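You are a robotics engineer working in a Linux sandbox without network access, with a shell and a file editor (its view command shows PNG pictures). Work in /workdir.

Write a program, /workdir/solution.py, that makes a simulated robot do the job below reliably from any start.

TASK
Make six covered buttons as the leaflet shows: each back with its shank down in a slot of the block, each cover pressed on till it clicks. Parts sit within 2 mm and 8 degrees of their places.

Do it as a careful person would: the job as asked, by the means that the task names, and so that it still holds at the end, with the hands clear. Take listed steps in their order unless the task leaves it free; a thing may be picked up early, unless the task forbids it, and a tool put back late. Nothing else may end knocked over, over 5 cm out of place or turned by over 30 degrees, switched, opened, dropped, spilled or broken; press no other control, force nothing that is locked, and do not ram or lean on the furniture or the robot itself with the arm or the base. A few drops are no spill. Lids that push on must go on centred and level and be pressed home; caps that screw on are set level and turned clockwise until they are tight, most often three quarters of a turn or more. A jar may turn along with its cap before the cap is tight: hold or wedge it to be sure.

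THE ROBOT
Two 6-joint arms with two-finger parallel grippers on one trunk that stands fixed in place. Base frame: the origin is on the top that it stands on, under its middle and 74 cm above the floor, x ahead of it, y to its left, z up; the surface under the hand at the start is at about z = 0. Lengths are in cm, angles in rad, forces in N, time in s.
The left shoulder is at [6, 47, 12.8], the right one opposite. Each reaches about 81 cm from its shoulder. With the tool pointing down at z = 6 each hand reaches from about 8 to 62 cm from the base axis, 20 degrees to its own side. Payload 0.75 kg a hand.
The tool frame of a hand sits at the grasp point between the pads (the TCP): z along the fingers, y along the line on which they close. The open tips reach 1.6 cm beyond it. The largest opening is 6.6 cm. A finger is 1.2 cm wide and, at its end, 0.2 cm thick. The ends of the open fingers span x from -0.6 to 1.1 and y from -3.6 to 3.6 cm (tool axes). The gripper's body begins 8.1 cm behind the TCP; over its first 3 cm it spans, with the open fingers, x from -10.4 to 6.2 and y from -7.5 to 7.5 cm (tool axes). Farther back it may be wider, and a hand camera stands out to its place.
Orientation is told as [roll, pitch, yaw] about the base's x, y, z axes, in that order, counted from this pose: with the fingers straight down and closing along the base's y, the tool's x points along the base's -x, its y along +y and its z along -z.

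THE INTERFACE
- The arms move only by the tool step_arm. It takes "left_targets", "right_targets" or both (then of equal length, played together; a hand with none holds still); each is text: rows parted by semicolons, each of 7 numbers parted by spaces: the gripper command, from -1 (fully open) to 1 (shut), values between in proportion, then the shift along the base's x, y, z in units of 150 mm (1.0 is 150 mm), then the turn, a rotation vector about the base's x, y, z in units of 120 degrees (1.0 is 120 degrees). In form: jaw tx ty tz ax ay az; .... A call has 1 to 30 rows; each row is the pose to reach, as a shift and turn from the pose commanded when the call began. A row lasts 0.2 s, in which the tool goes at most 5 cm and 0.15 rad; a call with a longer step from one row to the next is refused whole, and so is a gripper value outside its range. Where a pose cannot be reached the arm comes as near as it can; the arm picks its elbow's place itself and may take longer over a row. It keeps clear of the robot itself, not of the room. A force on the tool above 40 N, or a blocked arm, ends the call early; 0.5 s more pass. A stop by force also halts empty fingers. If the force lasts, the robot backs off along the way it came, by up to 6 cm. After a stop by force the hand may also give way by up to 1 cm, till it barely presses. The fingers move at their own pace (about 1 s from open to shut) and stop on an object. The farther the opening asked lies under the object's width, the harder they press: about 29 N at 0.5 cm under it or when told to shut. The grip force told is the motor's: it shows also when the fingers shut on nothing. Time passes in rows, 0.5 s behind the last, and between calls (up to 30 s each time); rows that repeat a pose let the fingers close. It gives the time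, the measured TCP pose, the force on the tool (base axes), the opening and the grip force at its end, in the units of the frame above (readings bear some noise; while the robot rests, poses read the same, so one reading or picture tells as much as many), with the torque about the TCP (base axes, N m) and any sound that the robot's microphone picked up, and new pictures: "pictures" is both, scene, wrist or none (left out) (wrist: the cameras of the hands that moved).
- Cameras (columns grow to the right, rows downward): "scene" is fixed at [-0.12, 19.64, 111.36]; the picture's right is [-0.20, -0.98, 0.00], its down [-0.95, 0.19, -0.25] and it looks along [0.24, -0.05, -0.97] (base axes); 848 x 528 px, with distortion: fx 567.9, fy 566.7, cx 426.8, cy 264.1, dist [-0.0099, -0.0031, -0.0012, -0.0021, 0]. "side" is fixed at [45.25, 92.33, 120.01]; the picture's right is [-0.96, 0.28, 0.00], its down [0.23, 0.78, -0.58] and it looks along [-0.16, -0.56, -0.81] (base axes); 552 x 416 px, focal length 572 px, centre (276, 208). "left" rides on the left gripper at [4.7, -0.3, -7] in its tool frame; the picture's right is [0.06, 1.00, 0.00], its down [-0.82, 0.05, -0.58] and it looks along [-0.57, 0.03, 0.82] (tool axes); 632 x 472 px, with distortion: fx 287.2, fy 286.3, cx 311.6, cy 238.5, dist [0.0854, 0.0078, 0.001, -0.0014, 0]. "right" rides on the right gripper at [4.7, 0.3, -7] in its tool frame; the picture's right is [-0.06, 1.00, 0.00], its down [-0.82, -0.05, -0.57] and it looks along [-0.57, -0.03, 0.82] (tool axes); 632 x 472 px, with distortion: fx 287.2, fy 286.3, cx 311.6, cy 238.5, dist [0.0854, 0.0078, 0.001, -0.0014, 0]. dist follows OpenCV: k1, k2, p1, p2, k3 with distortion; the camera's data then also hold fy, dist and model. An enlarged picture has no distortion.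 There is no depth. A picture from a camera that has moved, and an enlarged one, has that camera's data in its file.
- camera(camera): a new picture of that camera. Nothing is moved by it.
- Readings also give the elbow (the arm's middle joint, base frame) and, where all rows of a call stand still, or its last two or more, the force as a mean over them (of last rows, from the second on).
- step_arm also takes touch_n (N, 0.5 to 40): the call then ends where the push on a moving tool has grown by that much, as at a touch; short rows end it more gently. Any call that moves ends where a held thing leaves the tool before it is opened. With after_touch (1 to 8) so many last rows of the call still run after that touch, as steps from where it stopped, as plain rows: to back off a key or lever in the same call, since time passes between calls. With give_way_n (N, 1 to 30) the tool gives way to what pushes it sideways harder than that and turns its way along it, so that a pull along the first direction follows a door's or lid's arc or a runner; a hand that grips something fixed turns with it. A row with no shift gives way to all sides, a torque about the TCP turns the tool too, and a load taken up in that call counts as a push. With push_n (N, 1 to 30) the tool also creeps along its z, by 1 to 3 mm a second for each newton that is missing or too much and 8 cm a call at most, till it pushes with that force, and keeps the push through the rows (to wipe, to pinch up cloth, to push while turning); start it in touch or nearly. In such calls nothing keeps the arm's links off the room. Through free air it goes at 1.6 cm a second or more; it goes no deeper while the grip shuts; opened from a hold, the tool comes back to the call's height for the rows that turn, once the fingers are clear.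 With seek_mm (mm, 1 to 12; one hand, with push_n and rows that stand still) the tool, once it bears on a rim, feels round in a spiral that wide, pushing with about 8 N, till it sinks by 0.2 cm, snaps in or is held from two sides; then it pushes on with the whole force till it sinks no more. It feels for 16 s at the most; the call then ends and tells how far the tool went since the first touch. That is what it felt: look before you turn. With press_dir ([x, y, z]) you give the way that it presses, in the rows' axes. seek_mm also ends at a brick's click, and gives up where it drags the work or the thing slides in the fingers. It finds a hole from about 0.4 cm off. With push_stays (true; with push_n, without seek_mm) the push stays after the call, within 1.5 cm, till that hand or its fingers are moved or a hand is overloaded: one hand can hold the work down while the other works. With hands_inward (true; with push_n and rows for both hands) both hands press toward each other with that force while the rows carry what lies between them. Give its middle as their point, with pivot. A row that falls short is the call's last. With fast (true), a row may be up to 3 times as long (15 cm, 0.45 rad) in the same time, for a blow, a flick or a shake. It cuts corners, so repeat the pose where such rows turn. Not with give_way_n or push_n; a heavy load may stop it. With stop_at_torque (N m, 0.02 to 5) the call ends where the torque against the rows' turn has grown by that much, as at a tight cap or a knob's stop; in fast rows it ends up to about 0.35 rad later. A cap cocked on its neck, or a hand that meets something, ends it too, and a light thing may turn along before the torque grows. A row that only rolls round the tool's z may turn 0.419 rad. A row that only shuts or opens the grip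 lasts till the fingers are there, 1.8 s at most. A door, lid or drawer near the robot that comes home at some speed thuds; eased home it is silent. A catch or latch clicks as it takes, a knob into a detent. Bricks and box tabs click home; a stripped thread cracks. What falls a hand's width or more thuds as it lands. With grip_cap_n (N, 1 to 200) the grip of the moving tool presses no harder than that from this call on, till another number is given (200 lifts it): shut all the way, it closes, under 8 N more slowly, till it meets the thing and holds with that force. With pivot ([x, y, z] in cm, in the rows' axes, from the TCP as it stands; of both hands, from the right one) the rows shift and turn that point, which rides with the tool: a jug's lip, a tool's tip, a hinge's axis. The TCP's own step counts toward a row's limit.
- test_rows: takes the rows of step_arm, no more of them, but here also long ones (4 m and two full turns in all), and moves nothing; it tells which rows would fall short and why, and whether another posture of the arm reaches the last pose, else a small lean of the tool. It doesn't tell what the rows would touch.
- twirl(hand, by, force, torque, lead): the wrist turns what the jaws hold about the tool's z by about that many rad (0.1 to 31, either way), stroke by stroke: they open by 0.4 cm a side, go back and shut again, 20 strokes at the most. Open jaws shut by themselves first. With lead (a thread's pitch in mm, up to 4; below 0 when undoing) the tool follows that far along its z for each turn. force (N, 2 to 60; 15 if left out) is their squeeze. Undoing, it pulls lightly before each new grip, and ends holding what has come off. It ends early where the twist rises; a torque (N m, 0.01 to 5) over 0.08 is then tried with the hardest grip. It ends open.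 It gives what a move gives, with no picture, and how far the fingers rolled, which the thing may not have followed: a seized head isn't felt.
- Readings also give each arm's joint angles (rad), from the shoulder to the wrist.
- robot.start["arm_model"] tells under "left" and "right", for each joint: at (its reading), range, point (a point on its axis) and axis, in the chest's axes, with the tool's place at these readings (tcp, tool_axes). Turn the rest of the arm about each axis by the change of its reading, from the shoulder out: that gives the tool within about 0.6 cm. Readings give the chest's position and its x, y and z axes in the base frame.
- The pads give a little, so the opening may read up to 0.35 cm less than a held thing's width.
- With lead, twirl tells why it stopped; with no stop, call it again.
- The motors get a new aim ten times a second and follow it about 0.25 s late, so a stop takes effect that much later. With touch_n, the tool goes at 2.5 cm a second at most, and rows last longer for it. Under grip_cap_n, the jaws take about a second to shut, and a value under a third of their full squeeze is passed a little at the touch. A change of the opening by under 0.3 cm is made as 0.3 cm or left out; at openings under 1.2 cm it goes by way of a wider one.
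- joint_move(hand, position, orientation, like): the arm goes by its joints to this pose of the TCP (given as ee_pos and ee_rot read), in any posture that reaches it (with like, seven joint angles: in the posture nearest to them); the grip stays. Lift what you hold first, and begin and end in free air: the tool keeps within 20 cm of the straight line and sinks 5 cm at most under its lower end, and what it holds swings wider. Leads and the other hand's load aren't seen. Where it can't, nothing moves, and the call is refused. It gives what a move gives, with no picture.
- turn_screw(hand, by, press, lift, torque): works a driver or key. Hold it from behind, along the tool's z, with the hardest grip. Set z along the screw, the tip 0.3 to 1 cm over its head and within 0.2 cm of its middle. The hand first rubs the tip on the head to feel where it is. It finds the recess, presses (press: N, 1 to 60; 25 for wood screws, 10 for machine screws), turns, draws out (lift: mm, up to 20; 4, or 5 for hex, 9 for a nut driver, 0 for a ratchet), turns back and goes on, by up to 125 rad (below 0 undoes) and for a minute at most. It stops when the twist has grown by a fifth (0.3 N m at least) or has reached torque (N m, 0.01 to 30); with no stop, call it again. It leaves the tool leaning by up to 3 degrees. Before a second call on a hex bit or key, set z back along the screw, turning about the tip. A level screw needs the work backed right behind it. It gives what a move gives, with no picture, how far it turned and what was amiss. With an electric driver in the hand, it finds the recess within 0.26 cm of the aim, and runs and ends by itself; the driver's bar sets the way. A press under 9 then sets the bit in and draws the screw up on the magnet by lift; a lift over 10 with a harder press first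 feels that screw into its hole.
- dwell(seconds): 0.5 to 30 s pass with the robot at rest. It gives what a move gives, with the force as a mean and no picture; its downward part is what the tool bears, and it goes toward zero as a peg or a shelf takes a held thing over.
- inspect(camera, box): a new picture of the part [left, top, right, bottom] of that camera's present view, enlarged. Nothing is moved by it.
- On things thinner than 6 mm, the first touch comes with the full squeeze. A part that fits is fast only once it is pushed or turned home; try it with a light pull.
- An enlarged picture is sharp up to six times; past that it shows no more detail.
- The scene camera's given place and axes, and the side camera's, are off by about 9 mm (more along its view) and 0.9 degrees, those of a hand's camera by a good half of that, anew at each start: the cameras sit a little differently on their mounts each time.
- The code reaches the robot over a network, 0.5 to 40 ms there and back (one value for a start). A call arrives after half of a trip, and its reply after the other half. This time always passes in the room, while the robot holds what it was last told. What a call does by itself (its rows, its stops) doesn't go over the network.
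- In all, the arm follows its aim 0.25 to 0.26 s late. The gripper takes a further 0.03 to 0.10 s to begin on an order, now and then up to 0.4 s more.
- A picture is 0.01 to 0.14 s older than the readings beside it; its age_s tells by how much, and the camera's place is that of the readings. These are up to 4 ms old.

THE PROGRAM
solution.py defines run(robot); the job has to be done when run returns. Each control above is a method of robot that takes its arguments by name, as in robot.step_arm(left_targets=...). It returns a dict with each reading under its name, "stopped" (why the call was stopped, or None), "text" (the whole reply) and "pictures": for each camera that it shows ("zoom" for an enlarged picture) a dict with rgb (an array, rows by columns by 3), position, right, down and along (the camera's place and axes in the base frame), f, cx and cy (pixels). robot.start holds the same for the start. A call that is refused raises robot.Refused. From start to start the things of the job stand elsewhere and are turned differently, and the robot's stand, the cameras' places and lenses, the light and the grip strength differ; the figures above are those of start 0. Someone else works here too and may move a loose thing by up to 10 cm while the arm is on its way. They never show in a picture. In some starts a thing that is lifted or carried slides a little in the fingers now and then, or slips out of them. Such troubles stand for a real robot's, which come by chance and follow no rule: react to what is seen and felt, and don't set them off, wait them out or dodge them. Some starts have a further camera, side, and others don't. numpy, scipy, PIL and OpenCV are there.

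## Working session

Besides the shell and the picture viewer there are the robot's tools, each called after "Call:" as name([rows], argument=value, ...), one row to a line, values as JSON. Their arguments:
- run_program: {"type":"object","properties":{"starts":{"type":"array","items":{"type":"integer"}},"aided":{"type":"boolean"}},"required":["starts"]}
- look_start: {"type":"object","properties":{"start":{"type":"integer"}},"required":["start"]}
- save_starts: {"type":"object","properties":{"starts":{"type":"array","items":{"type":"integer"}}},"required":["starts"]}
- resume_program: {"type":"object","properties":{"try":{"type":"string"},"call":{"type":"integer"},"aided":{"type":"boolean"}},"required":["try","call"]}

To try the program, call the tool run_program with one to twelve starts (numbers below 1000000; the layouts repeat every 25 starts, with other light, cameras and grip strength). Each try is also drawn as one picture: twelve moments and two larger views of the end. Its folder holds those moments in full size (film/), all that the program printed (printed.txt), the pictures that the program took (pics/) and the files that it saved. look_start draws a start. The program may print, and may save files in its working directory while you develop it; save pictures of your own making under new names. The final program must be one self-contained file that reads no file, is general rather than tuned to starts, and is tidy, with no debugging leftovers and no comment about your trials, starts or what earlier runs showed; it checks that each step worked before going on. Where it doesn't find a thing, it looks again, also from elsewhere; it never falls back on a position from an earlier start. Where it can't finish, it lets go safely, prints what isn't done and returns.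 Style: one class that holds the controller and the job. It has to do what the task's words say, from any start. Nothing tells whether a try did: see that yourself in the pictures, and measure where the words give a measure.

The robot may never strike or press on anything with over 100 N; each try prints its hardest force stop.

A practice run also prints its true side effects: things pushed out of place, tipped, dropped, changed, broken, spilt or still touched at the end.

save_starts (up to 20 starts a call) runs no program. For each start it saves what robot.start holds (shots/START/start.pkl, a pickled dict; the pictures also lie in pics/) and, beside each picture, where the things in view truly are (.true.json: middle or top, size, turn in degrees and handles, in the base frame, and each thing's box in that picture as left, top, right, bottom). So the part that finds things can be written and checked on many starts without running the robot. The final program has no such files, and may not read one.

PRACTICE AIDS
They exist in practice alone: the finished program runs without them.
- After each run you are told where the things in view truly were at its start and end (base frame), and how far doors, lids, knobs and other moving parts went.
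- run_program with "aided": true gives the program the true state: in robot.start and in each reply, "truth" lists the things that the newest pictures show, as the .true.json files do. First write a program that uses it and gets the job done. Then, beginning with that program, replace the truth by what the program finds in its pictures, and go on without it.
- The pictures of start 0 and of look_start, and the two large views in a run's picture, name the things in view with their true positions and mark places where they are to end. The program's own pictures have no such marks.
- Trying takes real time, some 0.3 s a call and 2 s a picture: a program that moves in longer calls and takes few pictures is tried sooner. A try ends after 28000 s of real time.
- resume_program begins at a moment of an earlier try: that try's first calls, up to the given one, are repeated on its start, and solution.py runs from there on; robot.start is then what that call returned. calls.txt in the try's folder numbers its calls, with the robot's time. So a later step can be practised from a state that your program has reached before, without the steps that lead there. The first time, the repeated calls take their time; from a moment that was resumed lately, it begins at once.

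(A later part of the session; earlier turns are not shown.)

```bash
cd /workdir && cat src/30_survey.py
```

```text
    # ------------------------------------------------------------------ finding things

    def seat(self, kind, slot):
        """The pose of a part that is home at this slot."""
        return self.block @ shift(SLOTS[slot] + SHAPES[kind].seat * Z)

    def body(self, kind, margin):
        """Points that enclose a part, a back's shank left out."""
        radius = RADIUS[kind]
        rims = [(radius, 0), (radius, -0.8)] if kind in BACKS else [(radius / 2, 0), (radius, -0.4), (radius, -1.4)]
        return np.vstack([self.circle(height * Z, size + margin, 24)[:, :3] for size, height in rims])

    def outlook(self, hand, point, distance):
        """The cost and the pose for pointing the tool at a point from this far."""
        bearing = turn(self.to_polar(hand, frame(DOWN, point))[0] * Z)
        return self.easiest(hand, [
            (3 * np.hypot(x, y), frame(bearing @ turn([x, y, 0]) @ turn(roll * Z) @ DOWN, point) @ shift(-distance * Z))
            for x, y, roll in grid([0, -0.25, 0.25], [0, 0.3, -0.25, -0.45, -0.65], np.arange(-2.4, 2.5, 0.6))])

    def calibrate(self, hand):
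        """Finds the hand's camera from its fingers, and the hand's true pose from the block."""
        arm = self.arms[hand]
        for spot, distance in (([-2, 0, 0], 12), ([-4, -4, 0], 10), ([-5, 3, 0], 15), ([0, -7, 0], 8)):
            self.travel(hand, self.outlook(hand, carry(self.block, spot), distance)[1], FREE_HEIGHT)
            camera = self.find_fingers(self.look(hand))
            if camera is None:
                continue
            arm.camera, arm.calibrated = camera, hand == "right"
            seen = self.find_block(self.look(hand), self.block[:2, 3] - 7, self.block[:2, 3] + 7)
            if seen is not None:
                self.learn(hand, self.block @ inv(seen) @ self.where(hand))
                arm.calibrated = True
                break
        if not arm.calibrated:
            raise Setback(f"the {hand} camera does not make out its fingers and the block")
        if hand == "left":
            # The arm knows places on the table better than the scene camera does.
            mend = shift(-arm.offset * [1, 1, 0])
            self.block, self.leaflet, self.scene_error = mend @ self.block, mend @ self.leaflet, mend @ self.scene_error
            arm.offset[:2] = 0

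    def find_fixtures(self):
        """Clears the scene camera's view and finds the block, the leaflet and the boards."""
        self.park("right")
        self.park("left", 1.3)
        view = self.look_at("scene", grid([14, 48], [-6, 34], [BLOCK_TOP]))
        seen = self.find_block(view, [15, -10], [48, 38])
        if seen is not None:
            seen = self.at_height(view, levelled(seen), BLOCK_TOP)
            if self.block is None or apart(seen, self.block) > 1:
                self.block = seen
        if self.block is None:
            raise Setback("the block is not to be seen")
        view = self.look("scene")
        leaflet, self.boards = self.find_leaflet(view), self.find_boards(view)
        if leaflet is None and self.leaflet is None:
            raise Setback("the leaflet is not to be seen")
        self.leaflet = self.leaflet if leaflet is None else leaflet

    def survey(self):
        """Takes stock of everything on the table and in the block."""
        self.find_fixtures()
        if not all(arm.calibrated for arm in self.arms.values()):
            for hand in HANDS:
                self.calibrate(hand)
                self.park(hand)
            self.find_fixtures()
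        parts, size = [], np.ptp(AREA, axis=0) / [2, 3]
        for low in AREA[0] + size * grid(range(2), range(3)) - 2:
            high = low + size + 4
            view = self.look_at("scene", grid(*zip(low, high), [1.5]))
            for part in self.parts_in(view, low, high):
                top = self.ground(self.at_height(view, part.pose, 2)[:3, 3]) + 1.5
                parts.append(changed(part, pose=self.at_height(view, levelled(part.pose), top)))
        self.loose = self.distinct(sorted(parts, key=lambda part: -part.merit))
        doubtful = [(kind, slot) for slot, kind in self.filled.items()
                    if all(apart(part.pose, self.seat(kind, slot)) > (1.2 if part.kind == kind else 3.5)
                           for part in self.loose)]
        self.note([])
        for kind, slot in STEPS[:len(SLOTS)]:
            others = [part for part in self.loose
                      if part.kind in COVERS or apart(part.pose, self.seat(kind, slot)) > 0.8]
            if len(others) < len(self.loose) and slot not in self.filled:
                self.loose = others
                doubtful.append((kind, slot))
        for kind, slot in doubtful:
            self.check_slot(kind, slot)

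    def note(self, parts):
        """Brings the list of loose parts up to date with newly seen ones."""
        self.loose = [part for part in self.distinct(parts + self.loose)
                      if not any(part.kind == kind and apart(part.pose, self.seat(kind, slot)) < 2
                                 for slot, kind in self.filled.items())]

    def glance(self, hand, point, span):
        """The parts that the hand's camera shows round a point."""
        parts = self.parts_in(self.look(hand), point[:2] - span, point[:2] + span, self.ground(point) + 1.7)
        self.note(parts)
        return [part for part in self.loose if any(part is seen for seen in parts)]

    def sweep(self, kind):
        """Looks for a part with the hands' cameras, first where the scene camera's view may be blocked."""
        beside_leaflet = carry(self.leaflet, grid([8], [-26, 26], [1]))
        for point in [*beside_leaflet, *grid([13], [0], [1]), *grid([32, 18, 48], range(-24, 67, 15), [1])]:
            hand = "left" if point[1] > 0 else "right"
            pose = self.outlook(hand, point, 12)[1]
            if pose is not None:
                self.make_way_for(hand)
                self.travel(hand, pose, FREE_HEIGHT)
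                if any(part.kind == kind for part in self.glance(hand, point, 16)):
                    return

    def make_way_for(self, hand):
        self.park(HANDS[hand == "left"])
        self.arms[hand].gap = OPEN

    def from_block(self, point):
        """The level distance of a point from the block's edge; negative over the block."""
        return np.max(np.abs(carry(inv(self.block), point)[:2]) - BLOCK_HALF)

    def from_boards(self, point):
        place = float(point[0]), float(point[1])
        return min((-cv2.pointPolygonTest(board, place, True) for board in self.boards), default=99)

    def ground(self, point):
        return BLOCK_TOP if self.from_block(point) < 0 else 0.8 * (self.from_boards(point) < 0)

    def track_block(self, view):
        """Corrects the hand's height and lean, and the block's place, by a picture of the left camera."""
        arm, tool = self.arms["left"], self.where("left")
        masked = changed(view, clear=view.clear.copy())
        if arm.held:
            self.hide(masked, carry(inv(arm.camera) @ arm.held.pose, self.body(arm.held.kind, 0.06)))
        fitted = self.fit_block(masked, self.block, 0.3)
        if fitted.share < 0.75:
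            fitted = max(fitted, self.fit_block(masked, self.block, 0.9), key=lambda fit: fit.share)
        if fitted.share < 0.5:
            raise Setback("the block is not where it was")
        pivot = shift(tool[:3, 3])
        mend = pivot @ frame(turn(swing(fitted.pose[:3, 2], Z))) @ inv(pivot)
        mend = shift((BLOCK_TOP - (mend @ fitted.pose)[2, 3]) * Z) @ mend
        self.block, view.pose = mend @ fitted.pose, mend @ view.pose
        self.learn("left", mend @ tool)

    def check_slot(self, kind, slot):
        """Looks whether this part sits in this slot; gives how high over home it sits, or None."""
        self.make_way_for("left")
        self.filled[slot] = kind
        now, middle = self.where("left"), self.seat(kind, slot)[:3, 3]
        slack = 1 if kind in BACKS else 1.8
        for distance in (6, 3.5):
            if norm((now[:3, 3] - middle)[:2]) < 2 and distance == 6:
                self.travel("left", shift((9 - now[2, 3]) * Z) @ now, 9)
            else:
                self.travel("left", self.outlook("left", middle, distance)[1], 9)
            view = self.look("left")
            self.track_block(view)
            seat = self.seat(kind, slot)
            seen = self.refit(view, kind, seat)
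            if seen is not None and apart(seen, seat) < 0.2 * slack and tilt_of(seen) < 0.13 * slack:
                if (seen - seat)[2, 3] < 0.35 * slack:
                    self.note([])
                    return (seen - seat)[2, 3]
        self.filled[slot] = next(back for back, place in STEPS if place == slot)
        if kind in BACKS:
            del self.filled[slot]
        self.note(self.parts_in(view, middle[:2] - 4, middle[:2] + 4, middle[2] + 0.5))
        return None
```

```bash
cd /workdir && cat src/40_job.py; cat dev/wrap.py
```

```text
    # ------------------------------------------------------------------ taking and putting down

    def elbow_room(self, point, ignored=None):
        """How far a point near the table is from other parts and from the edges that rise above it."""
        things = [(part.kind, part.pose) for part in self.loose if part is not ignored]
        things += [(kind, self.seat(kind, slot)) for slot, kind in self.filled.items()]
        gaps = [norm((pose[:3, 3] - point)[:2]) - RADIUS[kind] for kind, pose in things if pose[2, 3] > point[2] - 0.8]
        gaps += [self.from_block(point)] if point[2] < BLOCK_TOP else []
        gaps += [self.from_boards(point)] if point[2] < 0.8 else []
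        return min(gaps, default=99)

    def plan_grasp(self, hand, part):
        """The cost and the tool pose of the best grasp of a part by its rim."""
        middle = part.pose @ shift(-SHAPES[part.kind].grip * Z)
        failed = [pose for pose in self.failed_grasps if apart(pose, part.pose) < 4]
        now, options = self.where(hand), []
        for angle in np.arange(24) * np.pi / 12:
            turned = middle @ frame(turn(angle * Z))
            tips = carry(turned, np.outer([-1, 1], (RADIUS[part.kind] + 0.8) * Y) - 0.3 * Z)
            cost = 2 * np.clip(1.6 - min(self.elbow_room(tip, part) for tip in tips), 0, 3) + 6 * abs(turned[2, 1])
            cost += 1.5 * abs(np.sin(angle)) * (part.kind in BACKS)
            cost += sum(1.5 * max(0, -turned[:3, 0] @ pose[:3, 0]) + abs(turned[:3, 1] @ pose[:3, 1]) for pose in failed)
            cost += 0.3 * (1 + turned[:3, 0] @ now[:3, 0]) * (apart(now, part.pose) < 6)
            for pitch, side in grid([0, -0.15, 0.15, -0.3, 0.3, -0.45, 0.45, -0.6, 0.6], [0, -0.1, 0.1]):
                pose = turned @ frame(turn(pitch * Y) @ turn(side * X) @ DOWN) @ shift(0.3 * Z - TIPS)
                options.append((cost + 3 * abs(pitch) + 6 * pitch**2 + 25 * abs(side), pose))
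        return self.easiest(hand, options)

    def holds(self, hand):
        held = self.arms[hand].held
        return bool(held) and abs(self.state[hand + "_finger_gap"] + 0.1 - 2 * RADIUS[held.kind]) < 0.45

    def pick(self, hand, part):
        """Looks at a part from close by, grips it by its rim and lifts it."""
        arm, kind = self.arms[hand], part.kind
        self.make_way_for(hand)
        self.travel(hand, shift(4.5 * Z) @ self.plan_grasp(hand, part)[1], FREE_HEIGHT)
        seen = [other for other in self.glance(hand, part.pose[:3, 3], 8) if apart(other.pose, part.pose) < 3]
        if not any(other.kind == kind for other in seen):
            raise Setback(f"the {kind} is not where it was seen")
        part = next(other for other in seen if other.kind == kind)
        grasp = self.plan_grasp(hand, part)[1]
        if grasp is None:
            raise Setback(f"the {kind} is out of the {hand} hand's reach")
        arm.gap = 2 * RADIUS[kind] + 1.5
        self.travel(hand, grasp @ shift(-2 * Z), CARRY_HEIGHT)
        pose = self.refit(self.look(hand), kind, part.pose)
        if pose is None:
            raise Setback(f"the {kind} is gone from under the hand")
        grasp = pose @ inv(part.pose) @ grasp
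        self.move(hand, grasp @ shift(-1.3 * Z), within=0.25)
        self.move(hand, grasp)
        for attempt in range(6):
            miss = (grasp - self.where(hand))[:3, 3]
            miss[2] *= attempt < 3
            if abs(miss @ grasp[:3, 1]) < 0.07 and norm(miss) < 0.14 or norm(miss) > 1:
                break
            self.nudge(hand, 0.8 * miss)
        if (self.where(hand) - grasp)[2, 3] > 0.35:
            raise Setback(f"the fingers do not get down beside the {kind}")
        arm.held = Record(kind=kind, pose=inv(self.where(hand)) @ pose)
        self.set_gap(hand, 0)
        if not self.holds(hand):
            self.release(hand)
            raise Setback(f"the fingers did not close on the {kind}")
        self.loose = [other for other in self.loose if other is not part]
        self.move(hand, shift(1.6 * Z) @ self.where(hand), 0.5)

    def release(self, hand):
        arm = self.arms[hand]
        gap, arm.held = 2 * RADIUS[arm.held.kind] + 1.3, None
        self.set_gap(hand, gap)
        self.move(hand, shift(2.5 * Z) @ self.where(hand))

    def lay_down(self, hand):
        """Puts the held part on a free, even spot that the left hand reaches."""
        held, options = self.arms[hand].held, []
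        shape, now = SHAPES[held.kind], self.where(hand)
        for spot in grid(np.arange(12, 44, 1.5), np.arange(-10, 62 if hand == "left" else 16, 1.5), [0]):
            spot[2] = self.ground(spot)
            room = min(self.elbow_room(spot), self.from_block(spot), abs(self.from_boards(spot)))
            stretch = max(0, norm((spot - self.arms["left"].shoulder)[:2]) - 56)
            if room > 2.6 and stretch < 7:
                cost = 1.5 * max(0, 4.6 - room) + 0.5 * stretch + 3 * spot[2] + 0.02 * norm(spot - now[:3, 3])
                options += [(cost + 0.3 * max(0, 15 - norm(spot)),
                             frame(turn(yaw * Z), spot + shape.height * Z) @ inv(held.pose))
                            for yaw in np.arange(12) * np.pi / 6]
        goal = self.easiest(hand, options)[1]
        if goal is None:
            raise Setback(f"there is no free spot for the {held.kind}")
        self.travel(hand, shift(1.8 * Z) @ goal, CARRY_HEIGHT)
        self.move(hand, shift(0.8 * Z) @ goal)
        start = self.where(hand)[2, 3]
        for step in range(1, 7):
            self.nudge(hand, -0.35 * Z, 2)
            lag = self.where(hand)[2, 3] - start + 0.35 * step
            if lag > 0.3:
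                self.nudge(hand, (lag - 0.1) * Z)
                break
        self.note([Record(kind=held.kind, pose=self.where(hand) @ held.pose, merit=1.0)])
        self.release(hand)

    def take(self, part):
        """Gets a part into the left hand; where that can't reach it, the right one passes it over the table."""
        costs = {hand: self.plan_grasp(hand, part)[0] + 1.5 * (hand == "right") for hand in HANDS}
        hand = min(costs, key=costs.get)
        if costs[hand] == np.inf:
            self.failed_grasps.append(part.pose)
            raise Setback(f"neither hand reaches the {part.kind}")
        try:
            self.pick(hand, part)
        except Setback:
            self.failed_grasps.append(self.where(hand))
            raise
        if hand == "right":
            self.lay_down(hand)
            if self.plan_grasp("left", self.loose[0])[1] is None:
                raise Setback(f"the left hand does not reach the {part.kind}")
            self.pick("left", self.loose[0])

    def fetch(self, kind):
        def failures(part):
            return sum(apart(pose, part.pose) < 4 for pose in self.failed_grasps)

        if not any(part.kind == kind and failures(part) < (3 if part.merit > 0.78 else 1) for part in self.loose):
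            self.sweep(kind)
        parts = [part for part in self.loose if part.kind == kind]
        if not parts:
            raise Setback(f"no {kind} is to be seen")
        self.take(min(parts, key=lambda part: (failures(part), part.merit < 0.72, apart(part.pose, self.block))))

    # ------------------------------------------------------------------ assembling

    def feel_in(self, slot):
        """Centres the held part just over its seat and touches down lightly; tells whether it went in."""
        held = self.arms["left"].held
        foot = -SHAPES[held.kind].height * Z
        depth = 0.8 if held.kind in BACKS else 0.7

        def miss():
            return carry(self.where("left") @ held.pose, foot) - carry(self.seat(held.kind, slot), foot + depth * Z)

        for _ in range(3):
            for _ in range(8):
                *level, height = miss()
                if norm(level) < 0.06 and height < 0.4:
                    break
                self.nudge("left", [*(-0.7 * np.array(level)), 0 if 0.08 < height < 0.35 else 0.22 - height])
            asked = 0.3
            self.nudge("left", -(miss()[2] + asked) * Z, 3)
            if miss()[2] > -0.22 and norm(miss()[:2]) < 0.16:
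                self.nudge("left", -miss() * [1, 1, 0] - 0.22 * Z)
                asked += 0.22
            if miss()[2] < -0.22 or self.clicked:
                self.nudge("left", (asked - depth - 0.1) * Z, 3)
                return True
            self.nudge("left", (asked + 0.2) * Z)
        return False

    def insert(self, slot):
        """Sets the held back into a slot, or the held cover onto the back there, and lets go."""
        arm = self.arms["left"]
        kind = arm.held.kind

        def goal(lift, yaw):
            return shift(lift * Z) @ self.seat(kind, slot) @ frame(turn(yaw * Z)) @ inv(arm.held.pose)

        def measure():
            view = self.look("left")
            pose = self.refit(view, kind, self.where("left") @ arm.held.pose)
            if pose is None or not self.holds("left"):
                raise Setback(f"the {kind} does not sit well in the fingers")
            arm.held.pose = inv(self.where("left")) @ pose
            self.track_block(view)

        yaws = np.arange(0, 2 * np.pi, np.pi if kind in BACKS else np.pi / 12)
        yaw = min(yaws, key=lambda yaw: self.strain("left", goal(0, yaw)))
        self.travel("left", goal(2.8, yaw), CARRY_HEIGHT)
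        measure()
        self.clicked = False
        for _ in range(4):
            if self.strain("left", goal(0, yaw)) == np.inf:
                raise Setback(f"the {kind} can't be set in as it is held")
            self.move("left", goal(1.4, yaw))
            measure()
            if self.feel_in(slot):
                if self.clicked and kind in COVERS:
                    self.pressed.add(slot)
                return self.release("left")
        raise Setback(f"the {kind} does not go in")

    def press(self, kind, slot, rise):
        """Presses on the middle of a cover with the shut fingers, harder and harder till it clicks."""
        top, now = self.seat(kind, slot)[:3, 3] + rise * Z, self.where("left")
        poses = [frame(turn(yaw * Z) @ DOWN, top) @ shift(-TIPS) for yaw in np.arange(24) * np.pi / 12]
        touch = self.easiest("left", [(0.3 * norm(turn_of(pose @ inv(now))), pose) for pose in poses])[1]
        if touch is None:
            raise Setback(f"the fingers can't be set on the {kind}")
        self.set_gap("left", 0)
        self.move("left", shift(0.7 * Z) @ touch, within=0.2)
        self.clicked = False
        self.nudge("left", (touch - self.where("left"))[:3, 3] - 0.3 * Z, 4)
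        # Each joint is commanded as far beyond its place as its share of a straight push needs.
        q = self.joints("left", self.reading("left"))
        give = self.levers("left", q).T @ -Z / STIFFNESS
        pushes = [self.forward("left", q + force * give) for force in range(0, 33, 4)]
        for count in range(1, len(pushes)):
            clicked = self.clicked
            self.send("left", [pushes[count - 1]] + [pushes[count]] * 3)
            if clicked or apart(self.where("left"), touch) > 0.8:
                break
        self.send("left", pushes[count::-2] + pushes[:1])
        self.move("left", shift(2 * Z) @ touch)
        if self.clicked:
            self.pressed.add(slot)

    def do_step(self, kind, slot):
        if self.filled.get(slot) != kind and slot not in self.pressed:
            for part in self.loose:
                if part.kind != kind and self.from_block(part.pose[:3, 3]) < 0 and part.merit > 0.7:
                    if apart(part.pose, self.seat(kind, slot)) < RADIUS[kind] + RADIUS[part.kind] + 1.5:
                        self.take(part)
                        self.lay_down("left")
            self.fetch(kind)
            self.insert(slot)
        rise = self.check_slot(kind, slot)
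        if rise is not None and not self.is_done(kind, slot):
            self.press(kind, slot, rise)
            rise = self.check_slot(kind, slot)
        if not self.is_done(kind, slot):
            raise Setback(f"the {kind} is not home")

    def is_done(self, kind, slot):
        return slot in self.filled if kind in BACKS else slot in self.pressed and self.filled.get(slot) == kind

    def let_go(self):
        """Empties both hands, putting down what they still hold."""
        for hand, arm in self.arms.items():
            if arm.held:
                self.set_gap(hand, 0)
                if self.state[hand + "_finger_gap"] > 0.5:
                    self.lay_down(hand)
                else:
                    self.release(hand)

    def attempt(self, action, *arguments):
        """Tells whether an action came to its end."""
        try:
            action(*arguments)
        except (Setback, self.robot.Refused) as trouble:
            print(f"Setback: {trouble}.")
            return False
        return True

    def make_buttons(self):
        """Works through the steps, and takes stock at first, after each setback and at the end."""
        tries, surveyed = dict.fromkeys(STEPS, 0), False
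        while surveyed or any(self.attempt(self.let_go) and self.attempt(self.survey) for _ in range(5)):
            steps = [(kind, slot) for kind, slot in STEPS if not self.is_done(kind, slot)
                     and tries[kind, slot] < TRIES and (kind in BACKS or slot in self.filled)]
            if not steps:
                break
            tries[steps[0]] += 1
            surveyed = self.attempt(self.do_step, *steps[0]) and len(steps) > 1
        self.attempt(self.let_go)
        for hand in HANDS:
            self.attempt(self.park, hand)
        undone = [f"{kind} (slot {slot + 1})" for kind, slot in STEPS if not self.is_done(kind, slot)]
        print("Not done: " + ", ".join(undone) if undone else "All six buttons are made.")


def run(robot):
    ButtonMaker(robot).make_buttons()


import time,pickle,copy,traceback
np.set_printoptions(precision=2,suppress=True,linewidth=250)
LOG=[]; SNAPS=[]
class Spy:
    def __init__(s,r): s.r=r; s.start=r.start; s.Refused=r.Refused; s.n=0; s.last=r.start.get('truth') or []; s.t0=time.time(); s.scene={}
    def __getattr__(s,name):
        f=getattr(s.r,name)
        def g(**k):
            o=f(**k); s.n+=1
            if o.get('truth') and name!='step_arm': s.last=o['truth']
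            if k.get('camera')=='scene':
                if k['box'][:3]==[0,0,848]: s.scene={}
                s.scene.update({(t['name'],tuple(t['centre'])):t for t in o.get('truth') or [] if 'centre' in t})
            ex={a:b for a,b in o.items() if (a not in s.start and 'mean' not in a and a!='truth' and 'allow' not in a and a!='stops so far') or (a=='stopped' and b)}
            if ex and name=='step_arm': LOG.append(f'{s.n}     ! {ex}')
            return o
        return g
def fmt(v):
    if isinstance(v,np.ndarray) and v.shape==(4,4): return f"{v[:3,3]}t{np.degrees(np.arccos(min(1,abs(v[2,2])))):.0f}y{np.degrees(np.arctan2(-v[0,1],v[1,1])):.0f}"
    if isinstance(v,Record):
        if hasattr(v,'rgb'): return f'pic{getattr(v,"no","")}'
        if hasattr(v,'share'): return f'share {v.share:.2f} shown {v.shown:.2f} {fmt(v.pose)}'
        return f"{v.kind}{fmt(v.pose)}m{getattr(v,'merit',0):.2f}"
    if isinstance(v,(list,tuple)): return '('+', '.join(map(fmt,v))+')'
    if isinstance(v,float): return f'{v:.2f}'
    return str(v)
DEPTH=[0]
def wrap(name,pre):
    f=getattr(ButtonMaker,name)
    def g(self,*a,**k):
        head=lambda:f"{self.robot.n} {' '*DEPTH[0]}{name}{fmt(a)}"
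        if pre: LOG.append(head()+f' @{time.time()-self.robot.t0:.0f}s')
        DEPTH[0]+=1
        try: o=f(self,*a,**k)
        except Setback as e:
            if not getattr(e,'told',0): e.told=1; LOG.append(head()+f' SETBACK {e} pic{len(SNAPS)-1} gaps {self.state["left_finger_gap"]} {self.state["right_finger_gap"]}')
            raise
        finally: DEPTH[0]-=1
        x=''
        if name=='nudge': x=fmt(self.where(a[0])); o_=''
        elif name=='set_gap': x=f"{self.state[a[0]+'_finger_gap']} {fmt(self.where(a[0]))} room {self.clearance(a[0],self.where(a[0])):.1f}"
        elif name=='survey': x=fmt(self.loose)+' leaflet '+fmt(self.leaflet)+'\n      TRUTH '+'; '.join(f"{t['name'].replace('button ','')} {t['centre']} T{t['tilt']}" for t in self.robot.scene.values() if t['name'].endswith(('n back','n cover','block')))
        elif name=='calibrate': arm=self.arms[a[0]]; x=f'{arm.offset} {np.degrees(arm.twist)} {arm.camera[:3,3]}'
        elif name=='track_block': arm=self.arms['left']; x=f'{fmt(self.block)} {arm.offset} {np.degrees(arm.twist)} held {fmt(arm.held)}'
        elif name=='check_slot':
            c=[t for t in self.robot.last if t['name'].replace('button ','')==a[0]]
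            if c: t=min(c,key=lambda t:norm(t['centre']-self.seat(*a)[:3,3])); x=f"TRUE {t['centre']} {t['tilt']}"
        if not pre or x or o is not None: LOG.append(head()+f" -> {'' if isinstance(o,dict) or o is None and x else fmt(o)} {x}")
        return o
    setattr(ButtonMaker,name,g)
for n in 'do_step survey sweep pick lay_down insert press check_slot calibrate turn_over'.split():
    if hasattr(ButtonMaker,n): wrap(n,True)
for n in 'nudge set_gap refit find_block track_block glance plan_grasp feel_in find_fingers'.split(): wrap(n,False)
_look=ButtonMaker.look
def look(self,camera,box=None):
    v=_look(self,camera,box); v.no=len(SNAPS)
    st={k:copy.deepcopy(x) for k,x in vars(self).items() if k not in('robot','state')}; st['state']={k:x for k,x in self.state.items() if k not in('pictures','truth','text','arm_model')}
    SNAPS.append(dict(n=self.robot.n,self=st,view={k:copy.deepcopy(x) for k,x in vars(v).items() if k not in('rgb','clear')},clear=np.packbits(v.clear>0),truth=self.robot.last))
    return v
ButtonMaker.look=look
def run(robot):
    r=Spy(robot)
    try: ButtonMaker(r).make_buttons()
    finally:
        print(f'{time.time()-r.t0:.0f} s real, {len(SNAPS)} pictures')
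        open('log.txt','w').write('\n'.join(LOG)+'\n'); pickle.dump(SNAPS,open('snaps.pkl','wb'))
```

```bash
cd /workdir && cat src/*.py dev/wrap.py > solution.py && python -c "import solution" && df -h . | tail -1 && du -sh runs
```

```text
/dev/vda        252G  4.0G   78G   5% /
1.7G	runs
```

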